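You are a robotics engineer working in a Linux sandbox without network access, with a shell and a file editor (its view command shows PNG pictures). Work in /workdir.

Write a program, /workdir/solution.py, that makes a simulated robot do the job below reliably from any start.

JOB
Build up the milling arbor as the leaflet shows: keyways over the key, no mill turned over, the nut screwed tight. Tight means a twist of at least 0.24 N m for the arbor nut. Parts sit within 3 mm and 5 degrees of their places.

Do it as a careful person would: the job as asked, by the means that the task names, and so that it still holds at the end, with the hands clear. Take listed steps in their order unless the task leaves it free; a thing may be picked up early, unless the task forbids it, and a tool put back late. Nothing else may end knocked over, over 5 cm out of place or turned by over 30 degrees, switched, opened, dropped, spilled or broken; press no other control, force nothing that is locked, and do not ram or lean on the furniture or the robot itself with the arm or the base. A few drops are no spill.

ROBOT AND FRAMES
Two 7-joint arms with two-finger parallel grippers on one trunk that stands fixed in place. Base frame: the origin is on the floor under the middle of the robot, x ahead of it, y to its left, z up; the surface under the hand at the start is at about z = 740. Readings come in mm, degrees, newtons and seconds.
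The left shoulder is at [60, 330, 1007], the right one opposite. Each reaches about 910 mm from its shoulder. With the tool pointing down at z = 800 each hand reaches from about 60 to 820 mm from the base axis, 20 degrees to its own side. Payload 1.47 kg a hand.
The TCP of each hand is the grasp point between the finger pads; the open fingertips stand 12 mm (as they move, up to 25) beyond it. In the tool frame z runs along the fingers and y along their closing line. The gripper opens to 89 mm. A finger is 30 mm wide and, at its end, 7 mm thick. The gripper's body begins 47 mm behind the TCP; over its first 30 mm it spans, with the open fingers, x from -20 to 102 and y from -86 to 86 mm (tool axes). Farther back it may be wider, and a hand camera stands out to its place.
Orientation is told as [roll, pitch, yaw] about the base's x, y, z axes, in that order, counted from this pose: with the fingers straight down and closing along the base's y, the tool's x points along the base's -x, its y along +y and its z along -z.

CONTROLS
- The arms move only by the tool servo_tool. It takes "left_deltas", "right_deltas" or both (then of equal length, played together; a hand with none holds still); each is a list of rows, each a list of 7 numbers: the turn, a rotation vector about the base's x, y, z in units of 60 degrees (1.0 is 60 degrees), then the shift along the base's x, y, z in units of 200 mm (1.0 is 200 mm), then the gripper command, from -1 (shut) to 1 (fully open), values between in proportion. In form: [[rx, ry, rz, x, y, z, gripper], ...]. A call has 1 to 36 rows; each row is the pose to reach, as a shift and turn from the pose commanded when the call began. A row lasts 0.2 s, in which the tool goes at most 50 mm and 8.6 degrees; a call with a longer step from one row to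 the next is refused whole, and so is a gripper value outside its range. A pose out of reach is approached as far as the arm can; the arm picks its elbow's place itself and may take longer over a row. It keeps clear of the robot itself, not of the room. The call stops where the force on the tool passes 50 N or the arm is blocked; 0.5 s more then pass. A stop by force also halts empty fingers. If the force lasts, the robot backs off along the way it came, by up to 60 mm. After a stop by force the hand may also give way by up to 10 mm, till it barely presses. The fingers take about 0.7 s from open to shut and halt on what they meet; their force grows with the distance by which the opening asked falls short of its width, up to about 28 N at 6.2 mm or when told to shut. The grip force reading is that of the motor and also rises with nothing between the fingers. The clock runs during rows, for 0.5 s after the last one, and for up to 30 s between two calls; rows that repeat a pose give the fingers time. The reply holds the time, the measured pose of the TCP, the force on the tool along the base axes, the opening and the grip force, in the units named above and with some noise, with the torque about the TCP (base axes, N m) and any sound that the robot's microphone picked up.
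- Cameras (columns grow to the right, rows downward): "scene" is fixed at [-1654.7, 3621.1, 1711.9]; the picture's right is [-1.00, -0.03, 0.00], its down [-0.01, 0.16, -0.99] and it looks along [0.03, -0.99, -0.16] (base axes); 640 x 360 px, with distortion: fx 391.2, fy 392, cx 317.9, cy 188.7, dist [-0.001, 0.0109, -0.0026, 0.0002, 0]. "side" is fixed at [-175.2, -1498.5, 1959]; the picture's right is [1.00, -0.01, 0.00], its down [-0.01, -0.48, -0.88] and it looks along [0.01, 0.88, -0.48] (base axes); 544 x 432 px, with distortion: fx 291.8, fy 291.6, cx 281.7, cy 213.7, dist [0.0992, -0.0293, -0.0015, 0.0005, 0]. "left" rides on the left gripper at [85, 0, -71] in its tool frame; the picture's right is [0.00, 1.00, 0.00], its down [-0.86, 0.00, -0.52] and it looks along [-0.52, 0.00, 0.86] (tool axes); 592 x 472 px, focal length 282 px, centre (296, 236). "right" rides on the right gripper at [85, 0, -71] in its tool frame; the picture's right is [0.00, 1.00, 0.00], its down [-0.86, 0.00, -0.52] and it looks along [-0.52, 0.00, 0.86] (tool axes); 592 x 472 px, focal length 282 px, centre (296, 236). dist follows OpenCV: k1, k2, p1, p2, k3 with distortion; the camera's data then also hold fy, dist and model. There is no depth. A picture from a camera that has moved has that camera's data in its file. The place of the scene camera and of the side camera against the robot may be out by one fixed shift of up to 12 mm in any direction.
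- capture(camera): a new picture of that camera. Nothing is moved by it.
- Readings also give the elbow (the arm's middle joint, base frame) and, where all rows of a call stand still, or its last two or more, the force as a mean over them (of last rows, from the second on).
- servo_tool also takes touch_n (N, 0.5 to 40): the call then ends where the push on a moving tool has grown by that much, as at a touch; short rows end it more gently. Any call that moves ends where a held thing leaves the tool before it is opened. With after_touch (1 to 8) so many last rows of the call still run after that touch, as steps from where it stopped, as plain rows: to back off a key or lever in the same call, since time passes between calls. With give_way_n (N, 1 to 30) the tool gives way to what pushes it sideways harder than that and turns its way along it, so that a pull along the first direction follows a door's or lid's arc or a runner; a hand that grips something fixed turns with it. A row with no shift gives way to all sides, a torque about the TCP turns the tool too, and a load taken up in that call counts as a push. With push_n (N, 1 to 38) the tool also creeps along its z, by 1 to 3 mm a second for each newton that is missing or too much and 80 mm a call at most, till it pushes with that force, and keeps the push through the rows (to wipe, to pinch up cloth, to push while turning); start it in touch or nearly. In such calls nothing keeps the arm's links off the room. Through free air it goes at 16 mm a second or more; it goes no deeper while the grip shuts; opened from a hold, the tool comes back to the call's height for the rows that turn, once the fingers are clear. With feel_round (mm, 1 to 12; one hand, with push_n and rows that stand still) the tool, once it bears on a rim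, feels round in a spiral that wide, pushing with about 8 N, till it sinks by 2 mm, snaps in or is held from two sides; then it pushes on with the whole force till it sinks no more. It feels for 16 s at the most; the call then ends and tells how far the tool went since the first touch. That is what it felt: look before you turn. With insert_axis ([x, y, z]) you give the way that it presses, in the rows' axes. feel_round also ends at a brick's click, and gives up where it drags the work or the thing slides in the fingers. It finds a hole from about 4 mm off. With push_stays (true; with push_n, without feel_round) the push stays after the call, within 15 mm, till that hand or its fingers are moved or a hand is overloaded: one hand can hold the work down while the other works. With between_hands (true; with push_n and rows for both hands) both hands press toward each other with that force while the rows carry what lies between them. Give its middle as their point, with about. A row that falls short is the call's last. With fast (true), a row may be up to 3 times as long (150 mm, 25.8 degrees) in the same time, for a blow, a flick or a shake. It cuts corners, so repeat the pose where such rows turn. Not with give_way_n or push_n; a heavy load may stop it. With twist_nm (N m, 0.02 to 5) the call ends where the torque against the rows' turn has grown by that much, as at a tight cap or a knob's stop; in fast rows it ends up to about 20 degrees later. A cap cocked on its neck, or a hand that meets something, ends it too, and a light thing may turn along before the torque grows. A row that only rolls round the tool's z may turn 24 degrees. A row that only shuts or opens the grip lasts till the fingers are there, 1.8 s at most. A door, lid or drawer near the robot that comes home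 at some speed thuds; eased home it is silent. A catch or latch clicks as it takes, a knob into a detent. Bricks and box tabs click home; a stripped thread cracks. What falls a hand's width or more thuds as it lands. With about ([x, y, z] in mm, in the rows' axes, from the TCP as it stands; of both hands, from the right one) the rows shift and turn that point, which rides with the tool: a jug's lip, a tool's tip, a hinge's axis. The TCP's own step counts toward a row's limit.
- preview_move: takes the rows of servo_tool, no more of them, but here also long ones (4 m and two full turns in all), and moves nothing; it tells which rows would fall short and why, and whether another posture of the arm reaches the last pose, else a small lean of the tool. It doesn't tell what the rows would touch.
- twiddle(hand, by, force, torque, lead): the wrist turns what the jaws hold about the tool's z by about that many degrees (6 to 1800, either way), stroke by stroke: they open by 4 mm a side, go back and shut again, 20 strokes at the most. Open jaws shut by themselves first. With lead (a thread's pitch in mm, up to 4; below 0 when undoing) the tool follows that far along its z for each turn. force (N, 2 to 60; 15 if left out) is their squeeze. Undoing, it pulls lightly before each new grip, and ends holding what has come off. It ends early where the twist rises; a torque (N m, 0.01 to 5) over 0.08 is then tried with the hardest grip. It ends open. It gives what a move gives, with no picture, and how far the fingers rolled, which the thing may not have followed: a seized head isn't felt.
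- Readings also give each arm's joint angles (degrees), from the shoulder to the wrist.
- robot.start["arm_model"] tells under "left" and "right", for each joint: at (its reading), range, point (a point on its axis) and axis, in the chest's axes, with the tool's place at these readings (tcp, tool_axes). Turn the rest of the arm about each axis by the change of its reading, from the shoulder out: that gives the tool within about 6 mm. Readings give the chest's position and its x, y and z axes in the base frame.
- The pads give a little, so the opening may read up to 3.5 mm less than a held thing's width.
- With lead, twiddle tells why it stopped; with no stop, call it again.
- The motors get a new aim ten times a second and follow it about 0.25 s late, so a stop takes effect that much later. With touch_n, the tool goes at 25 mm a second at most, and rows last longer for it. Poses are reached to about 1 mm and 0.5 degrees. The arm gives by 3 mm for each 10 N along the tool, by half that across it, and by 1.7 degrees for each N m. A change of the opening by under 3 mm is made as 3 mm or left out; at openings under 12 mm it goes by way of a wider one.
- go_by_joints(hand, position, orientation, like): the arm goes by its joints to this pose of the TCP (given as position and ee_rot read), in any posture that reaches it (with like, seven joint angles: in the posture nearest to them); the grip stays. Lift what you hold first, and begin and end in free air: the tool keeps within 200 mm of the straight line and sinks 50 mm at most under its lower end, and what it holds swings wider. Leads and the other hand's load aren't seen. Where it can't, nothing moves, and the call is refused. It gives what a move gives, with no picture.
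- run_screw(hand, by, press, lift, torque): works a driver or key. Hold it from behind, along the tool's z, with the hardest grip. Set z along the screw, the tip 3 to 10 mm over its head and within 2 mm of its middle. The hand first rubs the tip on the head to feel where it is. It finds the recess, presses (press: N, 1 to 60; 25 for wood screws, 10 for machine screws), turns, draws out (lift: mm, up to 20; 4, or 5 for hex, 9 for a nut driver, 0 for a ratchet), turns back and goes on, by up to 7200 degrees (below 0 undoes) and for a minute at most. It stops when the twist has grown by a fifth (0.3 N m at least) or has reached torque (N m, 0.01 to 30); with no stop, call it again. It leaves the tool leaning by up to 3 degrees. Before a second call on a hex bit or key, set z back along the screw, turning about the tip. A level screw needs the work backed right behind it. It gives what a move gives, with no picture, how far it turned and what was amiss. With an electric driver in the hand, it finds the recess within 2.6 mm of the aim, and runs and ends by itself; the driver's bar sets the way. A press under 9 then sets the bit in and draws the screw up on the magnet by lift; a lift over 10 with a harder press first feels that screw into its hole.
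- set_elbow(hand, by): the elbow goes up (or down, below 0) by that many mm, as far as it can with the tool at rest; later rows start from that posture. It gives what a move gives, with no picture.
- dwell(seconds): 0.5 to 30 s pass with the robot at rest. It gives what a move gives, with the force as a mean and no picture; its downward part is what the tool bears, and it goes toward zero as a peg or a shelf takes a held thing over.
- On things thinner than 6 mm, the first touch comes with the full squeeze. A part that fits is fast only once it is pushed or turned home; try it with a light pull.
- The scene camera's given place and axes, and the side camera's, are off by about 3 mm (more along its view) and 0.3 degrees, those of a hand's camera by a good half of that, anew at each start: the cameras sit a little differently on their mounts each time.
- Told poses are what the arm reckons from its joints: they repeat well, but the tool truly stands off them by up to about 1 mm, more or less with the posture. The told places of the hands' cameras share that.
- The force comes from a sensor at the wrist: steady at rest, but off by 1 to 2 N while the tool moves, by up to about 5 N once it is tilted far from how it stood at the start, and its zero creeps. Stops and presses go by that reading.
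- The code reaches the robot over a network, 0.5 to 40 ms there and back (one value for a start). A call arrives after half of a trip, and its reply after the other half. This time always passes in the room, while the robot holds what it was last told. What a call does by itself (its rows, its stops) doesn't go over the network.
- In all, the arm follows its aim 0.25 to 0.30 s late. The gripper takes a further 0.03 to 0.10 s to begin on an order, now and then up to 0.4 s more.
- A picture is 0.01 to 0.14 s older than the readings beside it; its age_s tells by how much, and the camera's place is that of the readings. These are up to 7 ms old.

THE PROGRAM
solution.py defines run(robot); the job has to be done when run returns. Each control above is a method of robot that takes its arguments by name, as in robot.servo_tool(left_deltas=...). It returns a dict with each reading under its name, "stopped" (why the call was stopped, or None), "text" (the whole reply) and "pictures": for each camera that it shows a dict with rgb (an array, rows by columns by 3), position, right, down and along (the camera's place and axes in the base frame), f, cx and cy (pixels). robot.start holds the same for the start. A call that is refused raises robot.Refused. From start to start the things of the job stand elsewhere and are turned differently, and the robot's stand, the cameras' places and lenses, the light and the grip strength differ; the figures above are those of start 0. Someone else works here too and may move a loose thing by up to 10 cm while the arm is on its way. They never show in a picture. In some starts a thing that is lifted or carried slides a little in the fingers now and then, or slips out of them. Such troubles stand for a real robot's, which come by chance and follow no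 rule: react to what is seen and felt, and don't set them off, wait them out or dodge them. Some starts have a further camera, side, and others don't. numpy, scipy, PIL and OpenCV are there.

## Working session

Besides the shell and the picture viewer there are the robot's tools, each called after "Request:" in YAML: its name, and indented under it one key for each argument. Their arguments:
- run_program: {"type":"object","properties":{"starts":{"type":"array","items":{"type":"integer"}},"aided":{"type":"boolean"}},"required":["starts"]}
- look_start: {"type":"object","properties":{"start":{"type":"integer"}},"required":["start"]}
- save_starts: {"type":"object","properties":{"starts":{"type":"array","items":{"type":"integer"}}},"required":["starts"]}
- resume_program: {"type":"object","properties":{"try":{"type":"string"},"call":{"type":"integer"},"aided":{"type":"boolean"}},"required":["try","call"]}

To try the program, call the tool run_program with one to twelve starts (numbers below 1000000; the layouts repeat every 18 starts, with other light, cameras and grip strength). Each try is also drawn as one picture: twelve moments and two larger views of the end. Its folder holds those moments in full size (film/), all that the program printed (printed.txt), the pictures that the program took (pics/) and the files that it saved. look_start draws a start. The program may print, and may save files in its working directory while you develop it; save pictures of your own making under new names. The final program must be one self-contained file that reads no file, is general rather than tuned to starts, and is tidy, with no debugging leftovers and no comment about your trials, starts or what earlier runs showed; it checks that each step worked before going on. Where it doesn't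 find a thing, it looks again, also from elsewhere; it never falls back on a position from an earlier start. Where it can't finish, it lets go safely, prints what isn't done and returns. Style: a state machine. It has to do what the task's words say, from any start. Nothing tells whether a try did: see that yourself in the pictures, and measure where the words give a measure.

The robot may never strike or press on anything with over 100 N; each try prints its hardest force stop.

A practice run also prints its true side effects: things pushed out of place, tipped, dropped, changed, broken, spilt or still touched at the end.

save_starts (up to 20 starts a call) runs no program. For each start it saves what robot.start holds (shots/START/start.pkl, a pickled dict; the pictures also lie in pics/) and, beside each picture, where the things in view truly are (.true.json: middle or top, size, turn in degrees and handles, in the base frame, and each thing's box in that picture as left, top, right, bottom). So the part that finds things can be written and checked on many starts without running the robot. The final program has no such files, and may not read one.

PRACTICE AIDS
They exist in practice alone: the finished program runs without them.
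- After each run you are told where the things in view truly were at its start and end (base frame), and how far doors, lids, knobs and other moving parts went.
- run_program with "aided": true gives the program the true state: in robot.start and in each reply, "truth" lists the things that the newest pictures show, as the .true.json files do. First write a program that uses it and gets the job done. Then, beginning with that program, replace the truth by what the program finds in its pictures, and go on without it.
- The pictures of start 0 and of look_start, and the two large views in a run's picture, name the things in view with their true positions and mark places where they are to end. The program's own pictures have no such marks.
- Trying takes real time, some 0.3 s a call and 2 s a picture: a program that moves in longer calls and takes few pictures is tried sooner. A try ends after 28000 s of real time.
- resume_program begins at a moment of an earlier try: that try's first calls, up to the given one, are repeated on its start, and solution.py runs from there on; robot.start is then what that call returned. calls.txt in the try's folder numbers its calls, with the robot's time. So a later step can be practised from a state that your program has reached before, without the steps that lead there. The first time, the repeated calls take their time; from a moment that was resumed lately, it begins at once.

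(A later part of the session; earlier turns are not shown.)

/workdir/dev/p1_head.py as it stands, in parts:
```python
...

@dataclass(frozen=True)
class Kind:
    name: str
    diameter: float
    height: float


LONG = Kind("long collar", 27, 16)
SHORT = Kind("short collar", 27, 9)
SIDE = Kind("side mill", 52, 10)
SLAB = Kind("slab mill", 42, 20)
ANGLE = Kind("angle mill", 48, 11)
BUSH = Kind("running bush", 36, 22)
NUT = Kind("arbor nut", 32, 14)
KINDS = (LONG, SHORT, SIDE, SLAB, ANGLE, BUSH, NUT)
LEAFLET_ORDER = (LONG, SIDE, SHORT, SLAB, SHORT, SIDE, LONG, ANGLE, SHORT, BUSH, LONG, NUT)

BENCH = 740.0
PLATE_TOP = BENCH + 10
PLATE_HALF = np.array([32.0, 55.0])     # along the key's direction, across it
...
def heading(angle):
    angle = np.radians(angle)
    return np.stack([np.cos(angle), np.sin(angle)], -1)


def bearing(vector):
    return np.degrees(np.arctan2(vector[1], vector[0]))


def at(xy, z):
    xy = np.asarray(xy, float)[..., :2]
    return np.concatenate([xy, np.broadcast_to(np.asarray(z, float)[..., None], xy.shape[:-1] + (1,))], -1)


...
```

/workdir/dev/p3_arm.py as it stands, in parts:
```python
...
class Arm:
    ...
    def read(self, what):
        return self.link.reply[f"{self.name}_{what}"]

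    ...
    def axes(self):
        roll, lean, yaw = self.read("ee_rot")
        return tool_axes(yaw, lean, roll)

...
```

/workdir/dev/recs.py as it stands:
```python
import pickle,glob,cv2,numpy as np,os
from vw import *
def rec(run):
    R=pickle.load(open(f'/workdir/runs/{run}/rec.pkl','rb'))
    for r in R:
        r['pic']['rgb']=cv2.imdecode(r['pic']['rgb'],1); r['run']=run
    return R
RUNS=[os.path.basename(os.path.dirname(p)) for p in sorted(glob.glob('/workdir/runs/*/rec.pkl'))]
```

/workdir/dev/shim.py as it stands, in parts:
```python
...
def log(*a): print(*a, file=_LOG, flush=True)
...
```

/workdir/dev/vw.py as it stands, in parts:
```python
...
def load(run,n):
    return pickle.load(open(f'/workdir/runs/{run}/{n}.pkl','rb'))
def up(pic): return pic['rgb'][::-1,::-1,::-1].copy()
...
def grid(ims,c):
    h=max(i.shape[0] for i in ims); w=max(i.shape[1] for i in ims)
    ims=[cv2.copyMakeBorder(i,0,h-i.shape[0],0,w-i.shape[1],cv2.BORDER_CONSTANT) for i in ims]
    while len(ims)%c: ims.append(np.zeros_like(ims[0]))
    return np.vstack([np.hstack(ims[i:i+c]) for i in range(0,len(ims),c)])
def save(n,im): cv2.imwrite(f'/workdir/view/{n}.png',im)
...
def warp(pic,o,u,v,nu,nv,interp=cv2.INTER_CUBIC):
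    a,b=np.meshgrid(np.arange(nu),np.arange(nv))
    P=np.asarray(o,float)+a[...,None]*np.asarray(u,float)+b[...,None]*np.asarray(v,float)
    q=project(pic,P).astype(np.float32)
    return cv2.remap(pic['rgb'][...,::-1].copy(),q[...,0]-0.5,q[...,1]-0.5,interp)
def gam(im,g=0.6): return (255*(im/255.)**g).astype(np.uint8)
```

View /workdir/view/a.png

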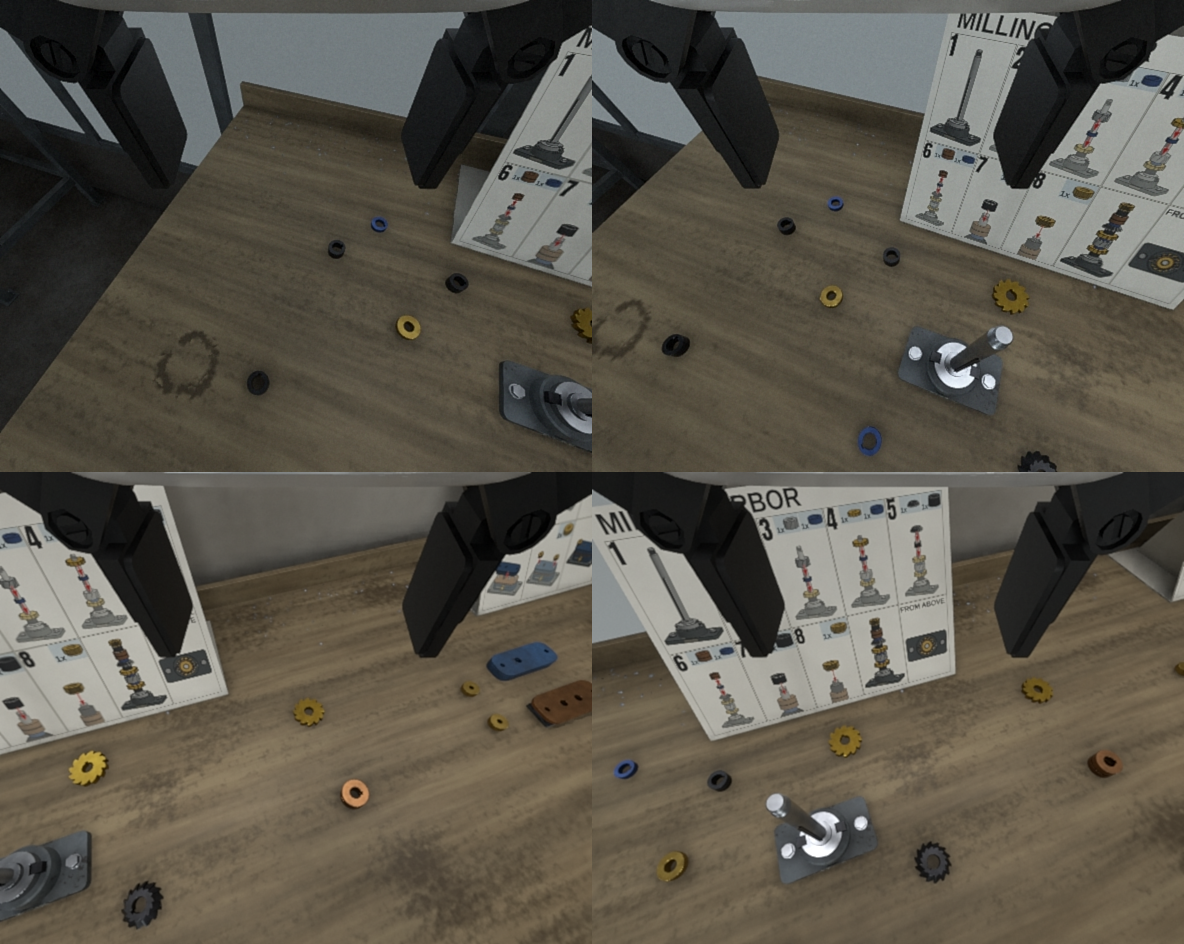

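```bash
cd /workdir/dev; cat > v1.py <<'E'
from recs import *
import sys
H={'long collar':16,'short collar':9,'side mill':10,'slab mill':20,'angle mill':11,'running bush':22,'arbor nut':14}
ims=[]
for kind in H:
  row=[]
  for run in RUNS:
    if run.startswith('007'): continue
    R=rec(run) if run not in globals().setdefault('C',{}) else C[run]; C[run]=R
    c=[r for r in R if r['tag']=='hover' and r.get('kind')==kind]
    if not c: row.append(np.zeros((140,140,3),np.uint8)); continue
    r=c[0]; p=np.array(r['read'][r['hand']+'_position'])
    T=[t for t in r['truth'] if t['name']==kind]
    if not T: row.append(np.zeros((140,140,3),np.uint8)); continue
    t=min(T,key=lambda t:np.linalg.norm(t['centre'][:2]-p[:2]))
    u=np.array(r['pic']['right']); u[2]=0; u=-u/np.linalg.norm(u); v=np.array([u[1],-u[0],0])
    k=0.5
    o=np.array([*t['centre'][:2],740+H[kind]])-70*k*(u+v)
    row.append(warp(r['pic'],o,u*k,v*k,140,140))
  ims+=row
save('a',grid(ims,9))
E
python v1.py
```

```text
(no output)
```

View /workdir/view/a.png

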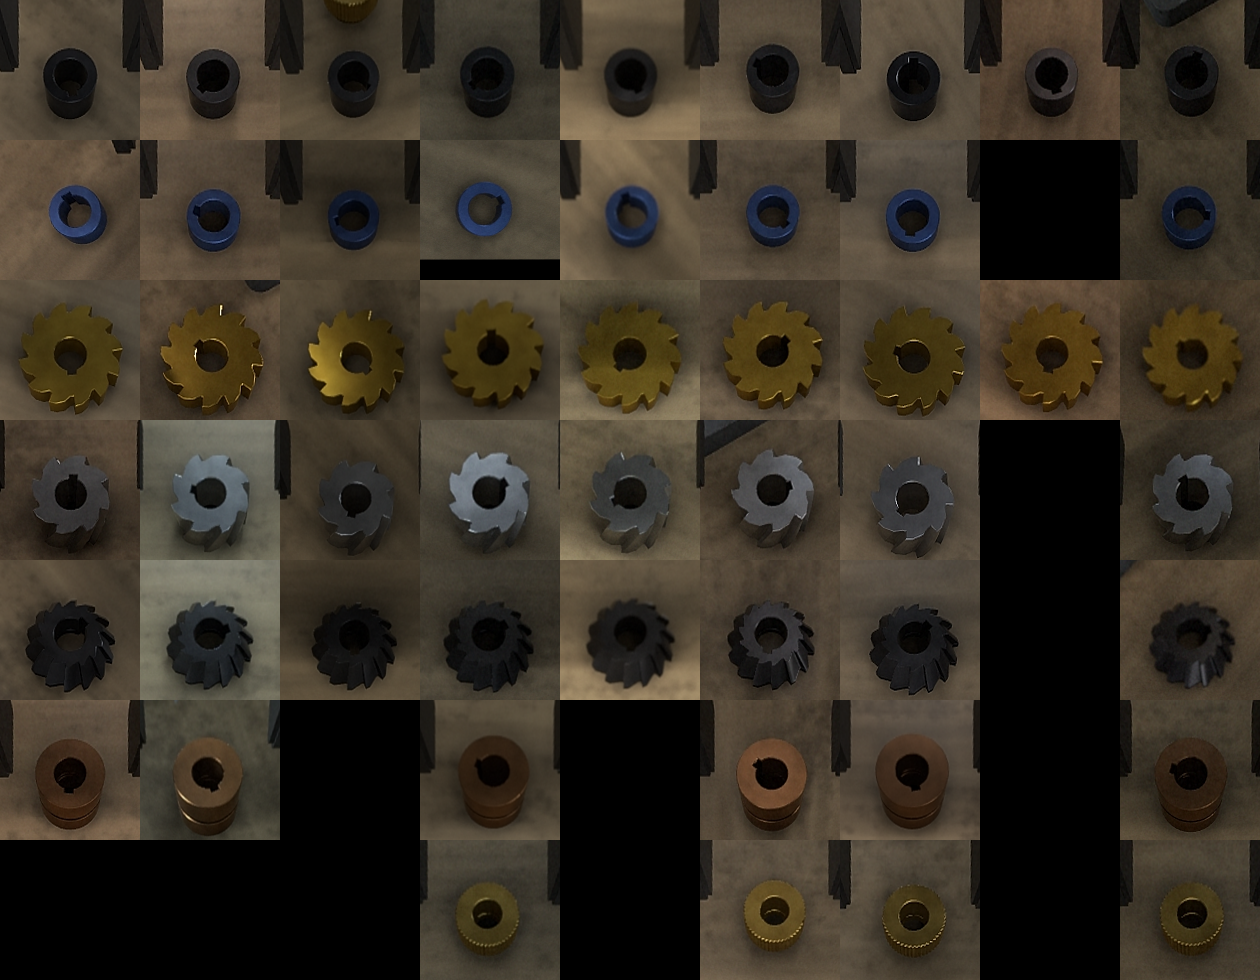

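```bash
cd /workdir/dev; cat > v2.py <<'E'
from recs import *
import sys
from scipy.spatial.transform import Rotation
def tool_axes(yaw, lean=0.0, roll=0.0):
    return Rotation.from_euler("xyz", [roll, lean, yaw], degrees=True).as_matrix() * [-1, 1, -1]
H={'long collar':16,'short collar':9,'side mill':10,'slab mill':20,'angle mill':11,'running bush':22,'arbor nut':14}
C={run:rec(run) for run in RUNS if not run.startswith('007')}
ims=[]
for kind in sys.argv[1].split(','):
 for tag in ('grip','over'):
  for run,R in C.items():
    c=[i for i,r in enumerate(R) if r['tag']=='over' and r.get('kind')==kind]
    if not c: ims.append(np.zeros((140,140,3),np.uint8)); continue
    i=c[0]; cen=R[i]['centre']; r=R[i] if tag=='over' else R[i-1]
    p=np.array(r['read'][r['hand']+'_position']); e=r['read'][r['hand']+'_ee_rot']; A=tool_axes(e[2],e[1],e[0])
    k=0.3
    u=-A[:,1]; v=A[:,0]
    o=p+A@cen-70*k*(u+v)
    im=warp(r['pic'],o,u*k,v*k,140,140)
    m=np.percentile(im[30:110,30:110],97)
    ims.append(gam(np.clip(im/m*230,0,255),0.8))
save('a',grid(ims,9))
E
python v2.py "long collar,angle mill,short collar,side mill"
```

```text
(no output)
```

View /workdir/view/a.png

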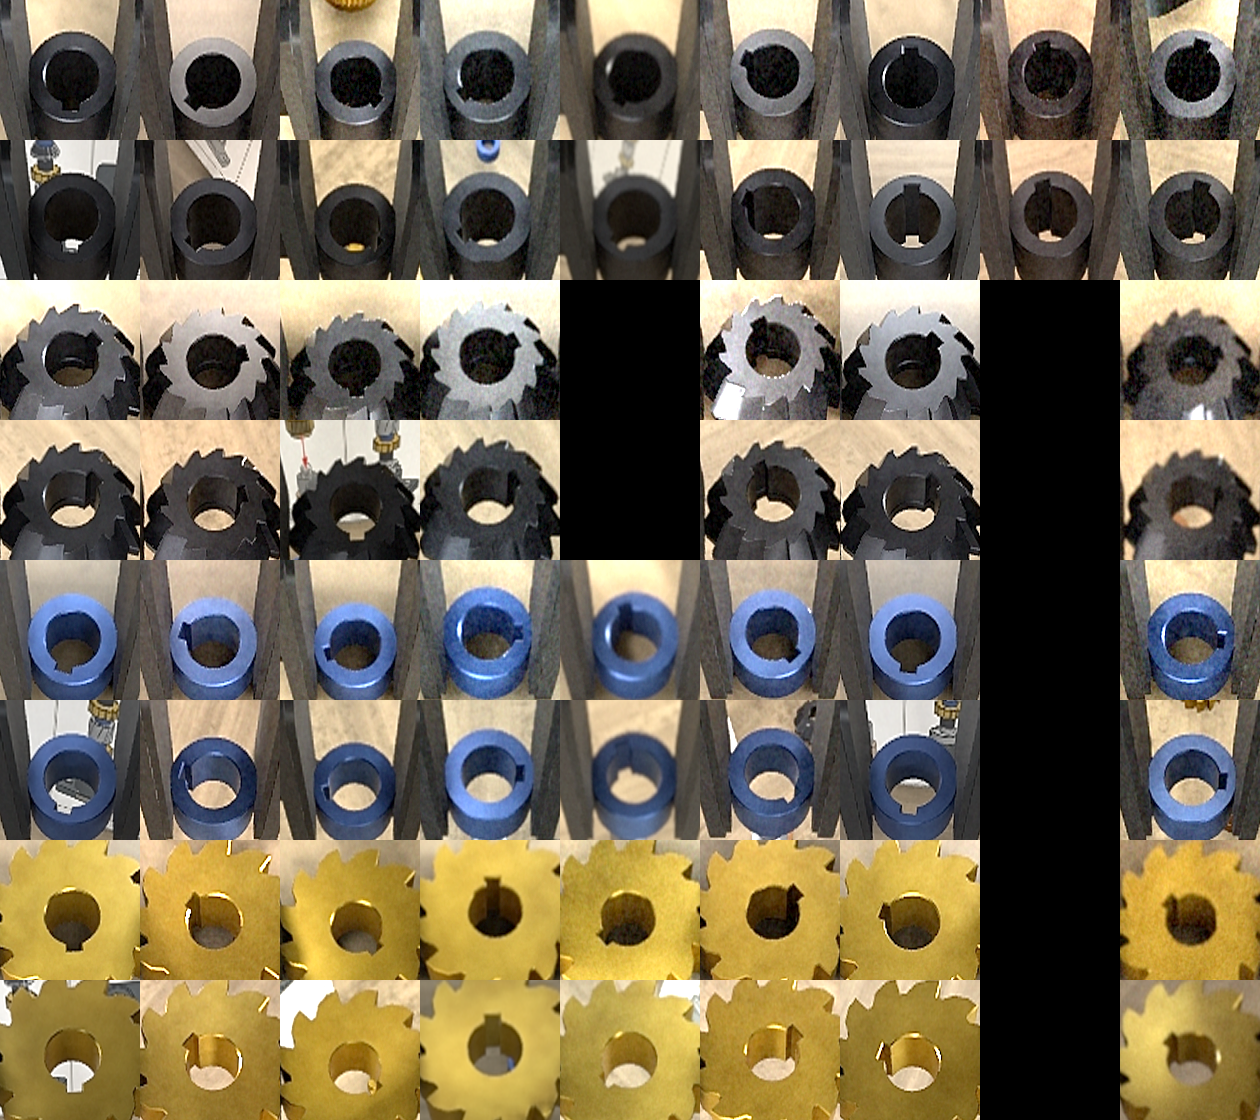

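```bash
cd /workdir/dev; cat >> recs.py <<'E'
from scipy.spatial.transform import Rotation
def tool_axes(yaw, lean=0.0, roll=0.0):
    return Rotation.from_euler("xyz", [roll, lean, yaw], degrees=True).as_matrix() * [-1, 1, -1]
HH={'long collar':16,'short collar':9,'side mill':10,'slab mill':20,'angle mill':11,'running bush':22,'arbor nut':14}
def pose(r):
    p=np.array(r['read'][r['hand']+'_position']); e=r['read'][r['hand']+'_ee_rot']; return p,tool_axes(e[2],e[1],e[0]),e
def near(r,kind,p):
    T=[t for t in (r['truth'] or []) if t['name']==kind]
    return min(T,key=lambda t:np.linalg.norm(np.array(t['centre'])[:len(p)]-p)) if T else None
def wrap(a): return (a+180)%360-180
E
python - <<'E'
from recs import *
np.set_printoptions(precision=1,suppress=True)
for run in RUNS:
    R=rec(run)
    for i,r in enumerate(R):
        if r['tag']!='over': continue
        g=R[i-1]; k=r['kind']
        out=[]
        for q in (g,r):
            p,A,e=pose(q); t=near(q,k,p)
            if t is None: break
            out.append(((np.array(t['centre'])-p)@A,wrap(t['yaw']-e[2]),t['tilt'],q['read'][q['hand']+'_gripper_width']))
        if len(out)<2: print(run,i,k,'none'); continue
        d=out[1][0]-out[0][0]
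        if np.abs(d).max()>1.3 or abs(wrap(out[1][1]-out[0][1]))>1.5 or out[1][2]>0: print(run,i,k,d,round(wrap(out[1][1]-out[0][1]),1),out[0][2],out[1][2],out[0][3],out[1][3])
E
```

```text
006_start9 47 short collar [-0.6 -0.   3.3] 1.9 0 0 26.9 26.9
006_start9 83 long collar [-0.6 -0.   2.9] 1.1 0 1 26.9 26.9
007_start9 3 arbor nut [-0.7  0.2  0. ] 0.2 0 1 32.0 32.0
008_start10 60 angle mill [ 0.1 -1.7  1. ] -0.7 0 0 47.5 47.5
008_start10 68 short collar [ 1.  -1.   0.5] 0.1 0 1 26.8 26.8
008_start17 12 long collar [-1.7 -0.3 -0.4] -0.3 0 1 26.7 26.7
008_start17 32 slab mill [ 1.9 -0.  -0.5] -1.0 0 0 41.6 41.6
008_start17 55 long collar [-1.8  0.3 -0.6] 0.0 0 1 26.7 26.7
008_start17 61 angle mill [-1.  -1.4  0.9] -0.1 0 1 47.5 47.5
008_start2 23 side mill [-0.4 -0.5 -0.8] 0.2 0 1 51.9 51.9
008_start2 70 short collar [ 0.6 -0.1 -0. ] 0.1 0 1 26.7 26.7
008_start3 14 long collar [-2.2 -0.2  0.1] 0.2 0 0 26.7 26.7
008_start3 27 side mill [ 0.9 -1.6  0.3] -0.2 0 0 52.1 52.1
008_start3 45 short collar [ 1.3 -1.2  3.6] -2.0 0 1 26.7 26.7
008_start3 51 side mill [ 0.7 -1.5  0.1] -0.1 0 0 52.1 52.1
008_start3 57 long collar [ 0.3  0.4 -0.8] -0.1 0 1 26.7 26.7
008_start4 12 long collar [ 0.1 -1.  -0.5] -0.1 0 1 26.9 26.9
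008_start4 24 short collar [-0.6 -1.8  0.8] -0.1 0 1 26.9 26.9
008_start4 36 short collar [-2.3 -0.4  0.5] 0.8 0 0 26.9 26.9
008_start4 48 long collar [1.3 1.6 0.3] 0.2 1 1 26.9 26.9
008_start4 70 running bush [1.9 0.3 0.2] 0.3 0 0 36.1 36.1
008_start4 81 long collar [-0.6 -2.1  0.5] 0.8 0 0 26.9 26.9
008_start4 87 arbor nut [-0.1  0.4 -0.1] -0.5 0 1 31.5 31.5
008_start5 24 short collar [-0.3 -1.8  0.2] -0.1 0 1 26.8 26.8
008_start5 30 slab mill [ 0.2 -0.8  0.4] 0.0 0 1 42.1 42.1
008_start5 36 short collar [-0.4  1.1  0.5] -0.8 0 1 26.8 26.8
008_start5 83 long collar [-0.7  0.2 -0.5] 0.1 0 1 26.8 26.8
008_start7 14 long collar [-1.   0.3  0.3] 0.0 1 1 26.9 26.9
008_start8 23 side mill [-2.8 -0.4  0.4] -0.7 0 1 52.0 52.0
008_start8 29 short collar [ 0.8 -1.   1. ] -0.2 0 1 26.8 26.8
008_start8 52 side mill [-1.   2.6  0.4] 0.1 0 0 51.5 51.5
008_start8 82 long collar [ 0.3 -0.3 -0.8] -0.2 0 1 26.8 26.8
```

```bash
cd /workdir/dev; python - <<'E'
from recs import *
ims=[]
for run in ['008_start2','008_start3','008_start7']:
    R=rec(run)
    G=[r for r in R if r['tag']=='gauge'][:4]; P=[r for r in R if r['tag']=='plate'][0]
    for r in G:
        ims.append(up(r['pic'])[40:340,186:406])
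    p,A,e=pose(P)
    a=np.array(G[0]['read'][G[0]['hand']+'_position']); a[2]=750
    k=0.6
    ims.append(warp(P['pic'],a+[110*k*0+90,66,0],[0,-k,0],[-k,0,0],220,300))
save('a',grid(ims,5))
E
```

```text
(no output)
```

View /workdir/view/a.png

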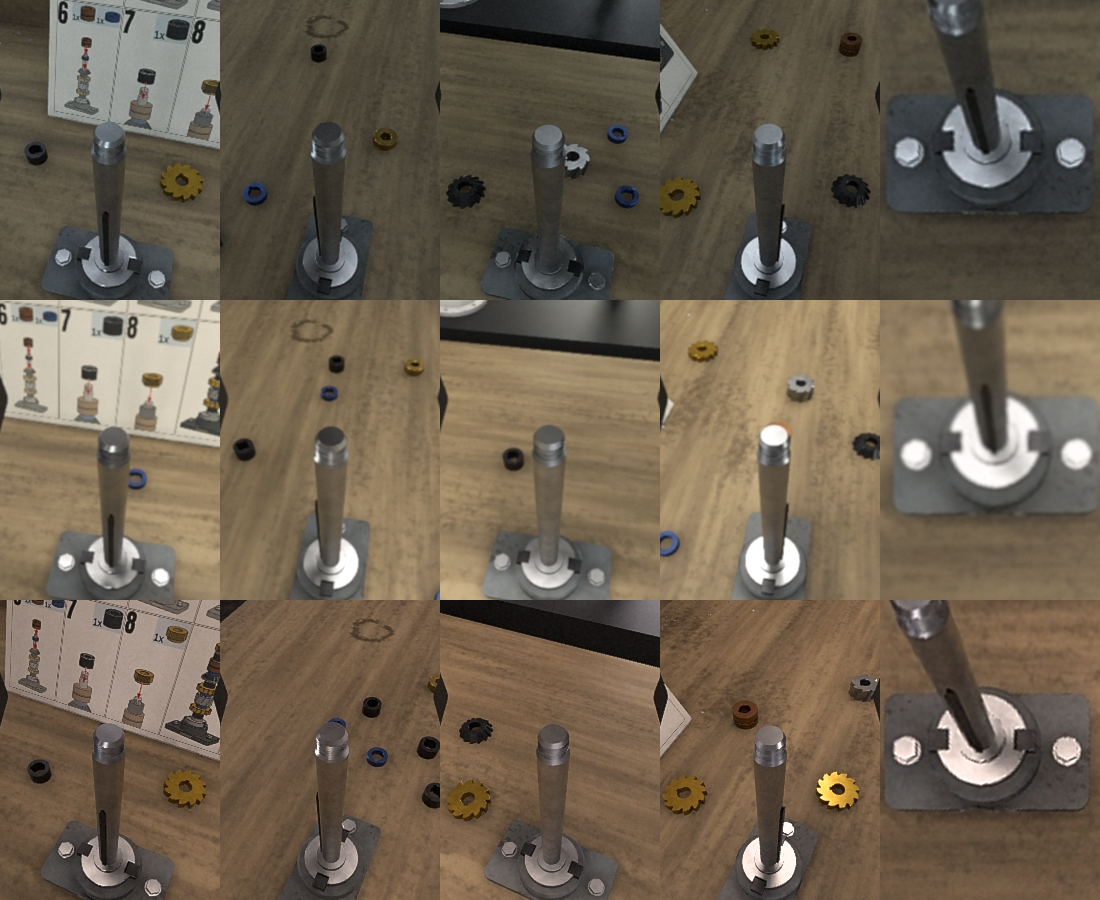

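```bash
cd /workdir/dev; cat > p2a.py <<'E'
# ---------------------------------------------------------------- pictures

class View:
    """A picture of a hand's camera, read at points of the base frame."""

    def __init__(self, picture, shift=0.0):
        self.origin = np.array(picture["position"], float) + shift
        self.axes = np.array([picture["right"], picture["down"], picture["along"]], float)
        self.focal = picture["f"]
        self.middle = np.array([picture["cx"], picture["cy"]]) - 0.5
        self.tone = cv2.GaussianBlur(np.log(np.asarray(picture["rgb"], np.float32) + 8), (0, 0), 0.6)

    def pixels(self, points):
        local = (points - self.origin) @ self.axes.T
        return self.middle + self.focal * local[..., :2] / np.maximum(local[..., 2:], 1)

    def colours(self, points):
        """The logarithms of red, green and blue at these points."""
        pixels = self.pixels(points).astype(np.float32)
        flat = pixels.reshape(-1, 2)
        sheet = np.resize(flat, (len(flat) // 1000 + 1, 1000, 2))
        colours = cv2.remap(self.tone, sheet, None, cv2.INTER_LINEAR, borderMode=cv2.BORDER_REPLICATE)
        return colours.reshape(-1, 3)[:len(flat)].reshape(pixels.shape[:-1] + (3,))

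    def shows(self, points, rows=262):
        """Which points lie in the part of the picture that the fingers never hide."""
        column, row = np.moveaxis(self.pixels(points), -1, 0)
        return (column > 1) & (column < self.tone.shape[1] - 2) & (row > 1) & (row < rows)

    def edge(self, points, normals):
        """How plainly each piece of an outline shows; the axis before the last runs along the piece."""
        reach = 0.9 * np.linalg.norm(points.reshape(-1, 3)[0] - self.origin) / self.focal
        step = self.colours(points + reach * normals) - self.colours(points - reach * normals)
        return np.sqrt(np.linalg.norm(step.mean(-2), axis=-1) + 0.03)


def circle(radius, pieces=24, start=0.0, sweep=360.0):
    """An outline about the origin: points and normals, three to a piece."""
    angles = start + sweep * (np.arange(3 * pieces) + 0.5).reshape(-1, 3) / (3 * pieces)
    return at(radius * heading(angles), 0), at(heading(angles), 0)


def line(start, end, pieces=1):
    start, end = np.array(start, float), np.array(end, float)
    shares = (np.arange(3 * pieces) + 0.5).reshape(-1, 3, 1) / (3 * pieces)
    points = at(start + shares * (end - start), 0)
    return points, np.broadcast_to(at(heading(bearing(end - start) + 90), 0), points.shape)


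def joined(*outlines):
    return tuple(np.concatenate(arrays) for arrays in zip(*outlines))


def turned(outline, angle):
    cos, sin = heading(angle)
    return tuple(array @ np.array([[cos, sin, 0], [-sin, cos, 0], [0, 0, 1]]) for array in outline)


def square_grid(reach, step):
    ticks = np.arange(-reach, reach + step / 2, step)
    return np.stack(np.meshgrid(ticks, ticks, indexing="ij"), -1)


def climb(score, start, steps):
    """The nearest peak of a score."""
    start = np.array(start, float)
    simplex = np.vstack([start, start + np.diag(steps)])
    options = {"initial_simplex": simplex, "xatol": 0.02, "fatol": 1e-4}
    return optimize.minimize(lambda x: -score(x), start, method="Nelder-Mead", options=options).x

E
cat > avg.py <<'E'
from recs import *
exec(open('p1_head.py').read()); exec(open('p2a.py').read())
acc={}
for run in RUNS:
    R=rec(run)
    assert all('dist' not in r['pic'] for r in R)
    for r in R:
        if r['tag']!='grip': continue
        k=r['kind']; p,A,e=pose(r); t=near(r,k,p)
        if t is None or abs(e[1])>2: continue
        v=View(r['pic']); c=np.array([*t['centre'][:2],r['floor']+HH[k]])
        o=circle(8.3 if k!='arbor nut' else 6.2)
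        g=at(square_grid(4,0.4).reshape(-1,2),0)+c
        s=v.edge(g[:,None,None]+o[0],o[1]).mean(1); c=g[s.argmax()]
        x=climb(lambda x:v.edge(at(x[:2],c[2])+o[0]*x[2],o[1]).mean(),[*c[:2],1],[.3,.3,.02])
        G=at(square_grid(30,0.2),0); G=turned([G],t['yaw']-90)[0]
        im=v.colours(at(x[:2],c[2])+G*x[2]).mean(-1)
        gr=np.hypot(*np.gradient(cv2.GaussianBlur(im,(0,0),1)))
        acc.setdefault(k,[]).append((np.sqrt(gr),x[2]))
ims=[]
for k,L in acc.items():
    m=np.mean([a for a,_ in L],0); print(k,len(L),np.mean([s for _,s in L]).round(3),np.std([s for _,s in L]).round(3))
    im=np.clip((m-m.min())/(m.max()-m.min())*255,0,255).astype(np.uint8)
    ims.append(cv2.cvtColor(im.T[::-1].copy(),cv2.COLOR_GRAY2BGR)); np.save(f'/tmp/avg_{k[:4]}.npy',m)
save('a',grid(ims,4))
E
python avg.py
```

```text
long collar 24 0.979 0.02
side mill 17 0.961 0.03
short collar 22 0.975 0.025
slab mill 9 0.962 0.027
angle mill 9 0.968 0.03
running bush 6 0.978 0.026
arbor nut 5 1.135 0.071
```

View /workdir/view/a.png

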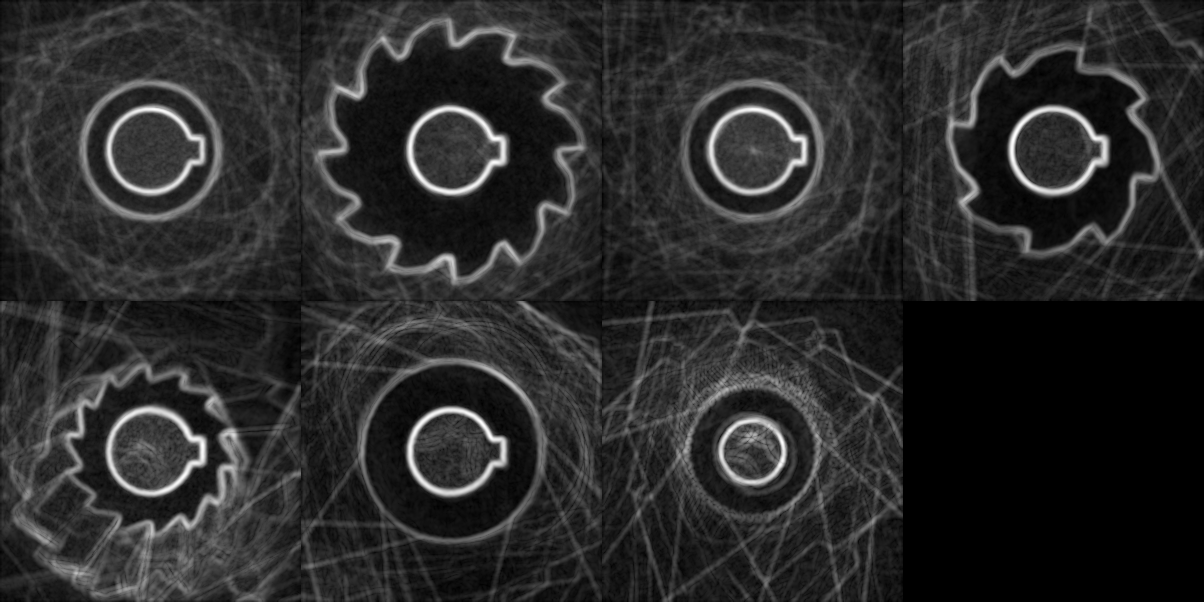

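```bash
cd /workdir/dev; python - <<'E'
import numpy as np,cv2
from scipy import ndimage
from vw import *
ims=[]
for k,N,sc in (('side',12,0.961*8.3/8.1),('slab',8,0.962*8.3/8.1),('angl',14,0.968*8.3/8.1)):
    m=np.load(f'/tmp/avg_{k}.npy')
    r=np.arange(10,29,0.05); a=np.linspace(0,2*360/N,400)
    P=np.mean([ndimage.map_coordinates(m,[150+r[:,None]*np.cos(np.radians(a+i*360/N))/0.2,150+r[:,None]*np.sin(np.radians(a+i*360/N))/0.2],order=1) for i in range(N)],0)
    im=cv2.cvtColor(np.clip((P-P.min())/(P.max()-P.min())*255,0,255).astype(np.uint8)[::-1].copy(),cv2.COLOR_GRAY2BGR)
    for rr in range(10,29,2):
        y=int((29-rr)/0.05); cv2.line(im,(0,y),(12,y),(0,255,255)); cv2.putText(im,str(rr),(14,y+4),0,0.4,(0,255,255))
    for s in range(0,21): cv2.line(im,(s*20,370),(s*20,380),(0,255,255) if s%10 else (0,0,255))
    ims.append(im)
    print(k,[(round(a[j]*N/360,2),round(r[20+P[20:,j].argmax()],1)) for j in range(0,200,10)])
for k in ('long','shor','runn','arbo'):
    m=np.load(f'/tmp/avg_{k}.npy'); r=np.arange(4,22,0.05); a=np.radians(np.arange(40,320))
    p=ndimage.map_coordinates(m,[150+r[:,None]*np.cos(a)/0.2,150+r[:,None]*np.sin(a)/0.2],order=1).mean(1)
    print(k,[round(r[i],2) for i in range(3,len(r)-3) if p[i]==p[max(0,i-20):i+20].max()])
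    if k!='arbo':
        print(' end',(m[190:215,144:157].mean(1).argmax()+40)*0.2,'sides',(m[194:200,150:170].mean(0).argmax())*.2,(m[194:200,130:150].mean(0).argmax()-20)*.2)
save('a',grid(ims,3))
E
```

```text
side [(np.float64(0.0), np.float64(22.0)), (np.float64(0.05), np.float64(26.0)), (np.float64(0.1), np.float64(26.0)), (np.float64(0.15), np.float64(26.2)), (np.float64(0.2), np.float64(26.2)), (np.float64(0.25), np.float64(26.1)), (np.float64(0.3), np.float64(25.9)), (np.float64(0.35), np.float64(25.7)), (np.float64(0.4), np.float64(25.3)), (np.float64(0.45), np.float64(25.0)), (np.float64(0.5), np.float64(24.8)), (np.float64(0.55), np.float64(24.5)), (np.float64(0.6), np.float64(24.2)), (np.float64(0.65), np.float64(23.8)), (np.float64(0.7), np.float64(23.2)), (np.float64(0.75), np.float64(22.6)), (np.float64(0.8), np.float64(22.0)), (np.float64(0.85), np.float64(21.6)), (np.float64(0.9), np.float64(21.5)), (np.float64(0.95), np.float64(21.5))]
slab [(np.float64(0.0), np.float64(20.2)), (np.float64(0.05), np.float64(20.0)), (np.float64(0.1), np.float64(19.9)), (np.float64(0.15), np.float64(19.6)), (np.float64(0.2), np.float64(19.5)), (np.float64(0.25), np.float64(19.0)), (np.float64(0.3), np.float64(18.6)), (np.float64(0.35), np.float64(18.1)), (np.float64(0.4), np.float64(17.8)), (np.float64(0.45), np.float64(17.5)), (np.float64(0.5), np.float64(17.3)), (np.float64(0.55), np.float64(17.3)), (np.float64(0.6), np.float64(17.6)), (np.float64(0.65), np.float64(20.0)), (np.float64(0.7), np.float64(21.0)), (np.float64(0.75), np.float64(21.0)), (np.float64(0.8), np.float64(21.1)), (np.float64(0.85), np.float64(21.0)), (np.float64(0.9), np.float64(20.7)), (np.float64(0.95), np.float64(20.4))]
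angl [(np.float64(0.0), np.float64(15.7)), (np.float64(0.05), np.float64(15.5)), (np.float64(0.1), np.float64(15.2)), (np.float64(0.15), np.float64(15.1)), (np.float64(0.2), np.float64(15.0)), (np.float64(0.25), np.float64(14.8)), (np.float64(0.3), np.float64(14.7)), (np.float64(0.35), np.float64(14.6)), (np.float64(0.4), np.float64(14.6)), (np.float64(0.45), np.float64(14.7)), (np.float64(0.5), np.float64(15.5)), (np.float64(0.55), np.float64(16.4)), (np.float64(0.6), np.float64(16.6)), (np.float64(0.65), np.float64(16.8)), (np.float64(0.7), np.float64(16.9)), (np.float64(0.75), np.float64(16.8)), (np.float64(0.8), np.float64(16.6)), (np.float64(0.85), np.float64(16.3)), (np.float64(0.9), np.float64(16.1)), (np.float64(0.95), np.float64(15.9))]
long [np.float64(5.0), np.float64(8.3), np.float64(13.4), np.float64(18.35)]
 end 10.4 sides 2.4000000000000004 -2.4000000000000004
shor [np.float64(8.3), np.float64(13.35), np.float64(19.7)]
 end 10.4 sides 2.4000000000000004 -2.4000000000000004
runn [np.float64(4.35), np.float64(8.3), np.float64(15.45), np.float64(17.95), np.float64(21.2)]
 end 10.4 sides 2.4000000000000004 -2.4000000000000004
arbo [np.float64(6.2), np.float64(13.2), np.float64(15.2), np.float64(17.75)]
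```

View /workdir/view/a.png

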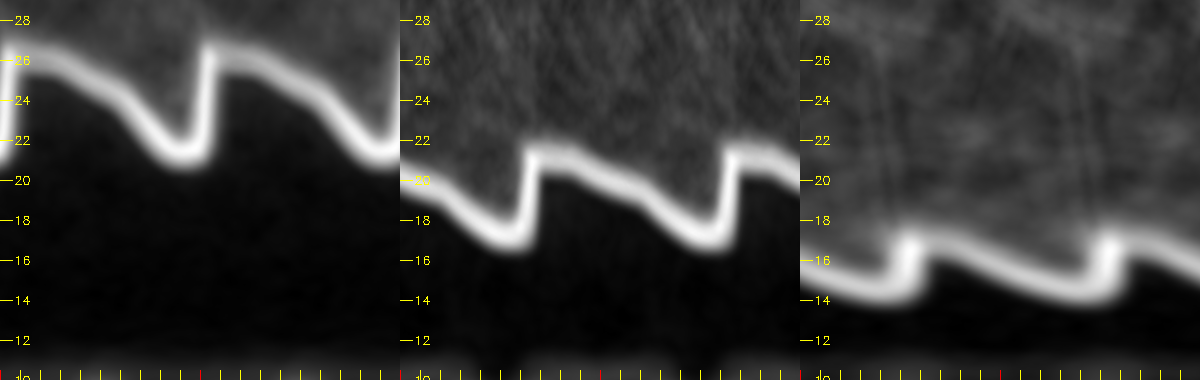

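```bash
cd /workdir/dev; python - <<'E'
s=open('p1_head.py').read()
old=s[s.index('@dataclass(frozen=True)'):s.index('KINDS =')]
new='''@dataclass(frozen=True)
class Kind:
    name: str
    diameter: float
    height: float
    face: float                 # radius of the upper face
    bore: float = 8.3           # radius
    teeth: int = 0
    first_tooth: float = 0.0    # angle from the keyway to a tooth's edge on the upper face


LONG = Kind("long collar", 27, 16, 13.4)
SHORT = Kind("short collar", 27, 9, 13.4)
SIDE = Kind("side mill", 52, 10, 26.0, teeth=12, first_tooth=1.0)
SLAB = Kind("slab mill", 42, 20, 21.0, teeth=8, first_tooth=29.7)
ANGLE = Kind("angle mill", 48, 11, 17.1, teeth=14, first_tooth=14.1)
BUSH = Kind("running bush", 36, 22, 17.9)
NUT = Kind("arbor nut", 32, 14, 15.3, bore=7.1)
'''
open('p1_head.py','w').write(s.replace(old,new))
E
cat > p2b.py <<'E'

# ---------------------------------------------------------------- a part from near

KEYWAY = joined(line((8.4, -2.4), (10.4, -2.4)), line((10.4, -2.4), (10.4, 2.4), 2), line((10.4, 2.4), (8.4, 2.4)))


def rim(kind, hand=1):
    """The outer edge of the upper face, with the keyway along x; hand = -1 mirrors the teeth."""
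    if not kind.teeth:
        return circle(kind.face)
    pitch = 360 / kind.teeth
    shares = np.array([-0.03, 0.0, 0.2, 0.55, 0.82])
    radii = kind.face * np.array([0.83, 1.0, 1.0, 0.925, 0.83])
    corners = radii[:, None] * heading(hand * (kind.first_tooth + pitch * shares))
    tooth = joined(*(line(a, b) for a, b in zip(corners, corners[1:])))
    return joined(*(turned(tooth, pitch * n) for n in range(kind.teeth)))


@dataclass
class Face:
    """The upper face of a part as a picture shows it."""
    xy: np.ndarray
    scale: float                # apparent size at the assumed height
    keyway: float
    plainness: float            # of its outline
    lead: float                 # of the keyway over the next best place for it


def find_face(view, kind, near, reach, keyway=None, scale=1.0):
    """Fit the upper face of a part that lies within `reach` of the point `near`."""
    bore = circle(kind.bore)
    round_edges = bore if kind.teeth else joined(bore, rim(kind))
    spots = near + at(square_grid(reach, 0.6), 0)
    coarse = view.edge(spots[:, :, None, None] + scale * round_edges[0], round_edges[1]).mean(-1)
    peaks = coarse == ndimage.maximum_filter(coarse, 5)
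    starts = spots[peaks][np.argsort(-coarse[peaks])[:3]]
    return max((settle_face(view, kind, start, keyway, scale) for start in starts), key=lambda face: face.plainness)


def settle_face(view, kind, start, keyway, scale):
    def seen(outline, x, y, size, angle=0.0):
        points, normals = turned(outline, angle)
        return view.edge([x, y, start[2]] + size * points, normals).mean()

    bore, outer = circle(kind.bore, 22, 18, 324), rim(kind)
    edges = circle(kind.bore) if kind.teeth else joined(circle(kind.bore), outer)
    x, y, size = climb(lambda v: seen(edges, *v) - 20 * (v[2] - scale) ** 2, [*start[:2], scale], [0.4, 0.4, 0.02])
    if kind is NUT:
        return Face(np.array([x, y]), size, 0.0, seen(edges, x, y, size), np.inf)
    angles = np.arange(0.0, 360, 3) if keyway is None else keyway + np.arange(-30.0, 31, 3)
    scores = np.array([seen(KEYWAY, x, y, size, angle) + bool(kind.teeth) * seen(outer, x, y, size, angle)
                       for angle in angles])
    angle = angles[scores.argmax()]
    lead = scores.max() - scores[np.abs(wrap(angles - angle)) > 20].max()

    def whole(v):
        return 0.4 * seen(bore, *v) + 0.4 * seen(outer, *v) + 0.2 * seen(KEYWAY, *v)

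    fit = climb(whole, [x, y, size, angle], [0.3, 0.3, 0.015, 2.0])
    return Face(fit[:2], fit[2], wrap(fit[3]), whole(fit), lead)

E
cat > t1.py <<'E'
from recs import *
import sys,time
for f in ('p1_head','p2a','p2b'): exec(open(f+'.py').read())
np.set_printoptions(precision=2,suppress=True)
K={k.name:k for k in KINDS}
def job(run):
    out=[]
    for i,r in enumerate(rec(run)):
        if r['tag'] not in ('grip','hover','over'): continue
        k=K[r['kind']]; p,A,e=pose(r); t=near(r,k.name,p)
        if t is None or np.linalg.norm(t['centre'][:2]-p[:2])>30: continue
        v=View(r['pic']); c=np.array([*t['centre'][:2],t['centre'][2]+k.height/2]) if r['tag']=='over' else at(t['centre'],740+k.height)
        t0=time.time(); f=find_face(v,k,c+[1.3,-.7,0],{'hover':12,'grip':6,'over':6}[r['tag']],scale=0.98)
        d=at(f.xy-c[:2],0)@A
        out.append((run,i,r['hand'],r['tag'],k.name,d[0],d[1],f.scale,0 if k is NUT else wrap(f.keyway-t['yaw']+90),f.plainness,f.lead,time.time()-t0))
    return out
from multiprocessing import Pool
if __name__=='__main__':
    with Pool(8) as P: O=sum(P.map(job,RUNS),[])
    pickle.dump(O,open('/tmp/t1.pkl','wb'))
    for tag in ('hover','grip','over'):
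        for k in K:
            L=np.array([o[5:] for o in O if o[3]==tag and o[4]==k]); g=np.abs(L[:,3])<10
            print(tag,k[:10].ljust(10),len(L),'bad',(~g).sum(),'d',L[:,:3].mean(0),L[:,:3].std(0),'ang %.2f %.2f max %.1f'%(L[g,3].mean(),L[g,3].std(),np.abs(L[g,3]).max()),'plain min %.2f lead min %.2f'%(L[:,4].min(),L[g,5].min()),L[~g,5],'t %.2f'%L[:,6].mean())
    for run in RUNS:
        for h in ('left','right'):
            L=np.array([o[5:8] for o in O if o[3]=='grip' and o[0]==run and o[2]==h])
            if len(L)>2: print(run,h,len(L),L.mean(0),L.std(0))
E
nproc; OMP_NUM_THREADS=1 python t1.py
```

```text
2
hover long colla 28 bad 1 d [ 1.89 -0.46  0.98] [0.93 1.02 0.02] ang -0.22 1.31 max 3.2 plain min 0.70 lead min 0.16 [0.04] t 0.80
hover short coll 27 bad 0 d [ 2.13 -0.7   0.98] [1.07 1.07 0.02] ang -0.31 1.16 max 4.0 plain min 0.74 lead min 0.19 [] t 0.88
hover side mill  20 bad 0 d [ 1.83 -0.75  0.97] [1.23 1.03 0.02] ang 0.37 0.53 max 2.2 plain min 0.75 lead min 0.31 [] t 0.87
hover slab mill  11 bad 0 d [ 2.2  -0.71  0.97] [1.4  0.89 0.02] ang 0.01 0.59 max 1.3 plain min 0.89 lead min 0.73 [] t 0.92
hover angle mill 10 bad 0 d [ 1.72 -0.51  0.96] [1.07 0.91 0.02] ang 0.14 0.54 max 1.0 plain min 0.74 lead min 0.24 [] t 0.81
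hover running bu 7 bad 0 d [ 1.28 -0.45  0.98] [0.89 0.93 0.02] ang -0.66 0.73 max 1.9 plain min 0.90 lead min 0.56 [] t 0.71
hover arbor nut  5 bad 0 d [ 1.76 -0.73  1.02] [0.81 1.32 0.01] ang 0.00 0.00 max 0.0 plain min 0.87 lead min inf [] t 0.18
grip long colla 24 bad 0 d [ 1.71 -0.56  0.98] [1.05 0.99 0.02] ang 0.06 1.04 max 3.0 plain min 0.82 lead min 0.13 [] t 0.68
grip short coll 25 bad 0 d [ 2.   -0.88  0.98] [1.28 1.04 0.02] ang 0.03 1.28 max 2.7 plain min 0.74 lead min 0.21 [] t 0.74
grip side mill  18 bad 0 d [ 1.77 -0.97  0.97] [1.64 0.81 0.03] ang 0.29 0.42 max 1.0 plain min 0.82 lead min 0.24 [] t 0.75
grip slab mill  10 bad 0 d [ 2.3  -0.64  0.97] [1.61 0.72 0.03] ang 0.03 0.40 max 0.8 plain min 0.99 lead min 0.75 [] t 0.79
grip angle mill 9 bad 0 d [ 2.09 -0.58  0.97] [1.16 0.87 0.03] ang 0.09 0.43 max 0.8 plain min 0.82 lead min 0.42 [] t 0.79
grip running bu 7 bad 0 d [ 1.34 -0.35  0.98] [1.28 0.57 0.03] ang -0.00 0.76 max 1.4 plain min 0.99 lead min 0.60 [] t 0.53
grip arbor nut  5 bad 0 d [ 1.51 -0.67  1.02] [0.75 0.91 0.01] ang 0.00 0.00 max 0.0 plain min 0.98 lead min inf [] t 0.10
over long colla 22 bad 1 d [ 1.79 -0.5   0.99] [1.59 0.88 0.02] ang 0.08 1.18 max 2.6 plain min 0.65 lead min 0.10 [0.14] t 0.66
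over short coll 22 bad 0 d [ 1.83 -0.38  0.99] [1.19 0.74 0.02] ang -0.15 1.87 max 5.1 plain min 0.69 lead min 0.06 [] t 0.75
over side mill  16 bad 1 d [ 2.18 -0.82  0.98] [1.77 0.99 0.02] ang 0.85 0.76 max 2.5 plain min 0.59 lead min 0.06 [0.01] t 0.84
over slab mill  8 bad 0 d [ 2.3  -0.32  0.97] [1.2  1.1  0.03] ang 0.48 0.68 max 1.6 plain min 0.78 lead min 0.07 [] t 0.80
over angle mill 7 bad 1 d [1.83 0.34 0.98] [1.18 1.35 0.02] ang 0.32 1.05 max 2.2 plain min 0.66 lead min 0.29 [0.24] t 0.75
over running bu 6 bad 0 d [ 0.83 -0.86  0.98] [1.72 0.49 0.03] ang -0.31 1.41 max 2.3 plain min 0.91 lead min 0.36 [] t 0.49
over arbor nut  5 bad 0 d [ 1.56 -0.59  1.02] [1.12 1.22 0.01] ang 0.00 0.00 max 0.0 plain min 0.69 lead min inf [] t 0.08
006_start9 left 9 [ 1.65 -0.36  0.99] [0.43 0.19 0.01]
008_start10 left 11 [ 2.51 -1.32  0.99] [0.23 0.31 0.01]
008_start10 right 3 [2.05 0.27 0.95] [0.06 0.43 0.  ]
008_start17 right 9 [ 4.35 -1.96  0.92] [0.82 0.44 0.01]
008_start2 left 10 [0.91 0.82 1.  ] [0.41 0.28 0.01]
008_start2 right 3 [ 0.11 -1.41  0.97] [0.17 0.42 0.  ]
008_start3 left 5 [ 1.59 -1.18  0.96] [0.59 0.86 0.01]
008_start3 right 3 [ 1.43 -0.2   0.98] [0.29 0.12 0.  ]
008_start4 right 12 [ 0.9  -1.06  0.97] [0.62 0.78 0.01]
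008_start5 left 11 [ 3.23 -1.17  0.99] [0.72 0.45 0.01]
008_start5 right 3 [-0.91 -0.46  1.01] [0.26 0.37 0.01]
008_start8 left 10 [ 1.   -0.68  1.  ] [0.38 0.39 0.01]
008_start8 right 3 [ 2.48 -0.11  0.93] [0.39 0.62 0.01]
```

```bash
cd /workdir/dev; python - <<'E'
from recs import *
ims=[]
runs=['008_start2','008_start4','008_start5','008_start8','006_start9','008_start10']
C={r:rec(r) for r in runs}
for n in (1,7,8,9,10):
  for run in runs:
    G=[r for r in C[run] if r['tag']=='check']
    if n>=len(G): ims.append(np.zeros((200,200,3),np.uint8)); continue
    r=G[n]; k=r['kind']; z=r['seat']+HH[k]
    a=[t for t in r['truth'] if t['centre'][2]>785 and t['name']!='leaflet'][0]['centre'][:2]
    kk=0.22 if n>7 else 0.32
    im=warp(r['pic'],np.array([*a,z])+[100*kk,100*kk,0],[0,-kk,0],[-kk,0,0],200,200)
    ims.append(gam(np.clip(im/np.percentile(im,95)*230,0,255),0.7))
save('a',grid(ims,6))
E
```

```text
(no output)
```

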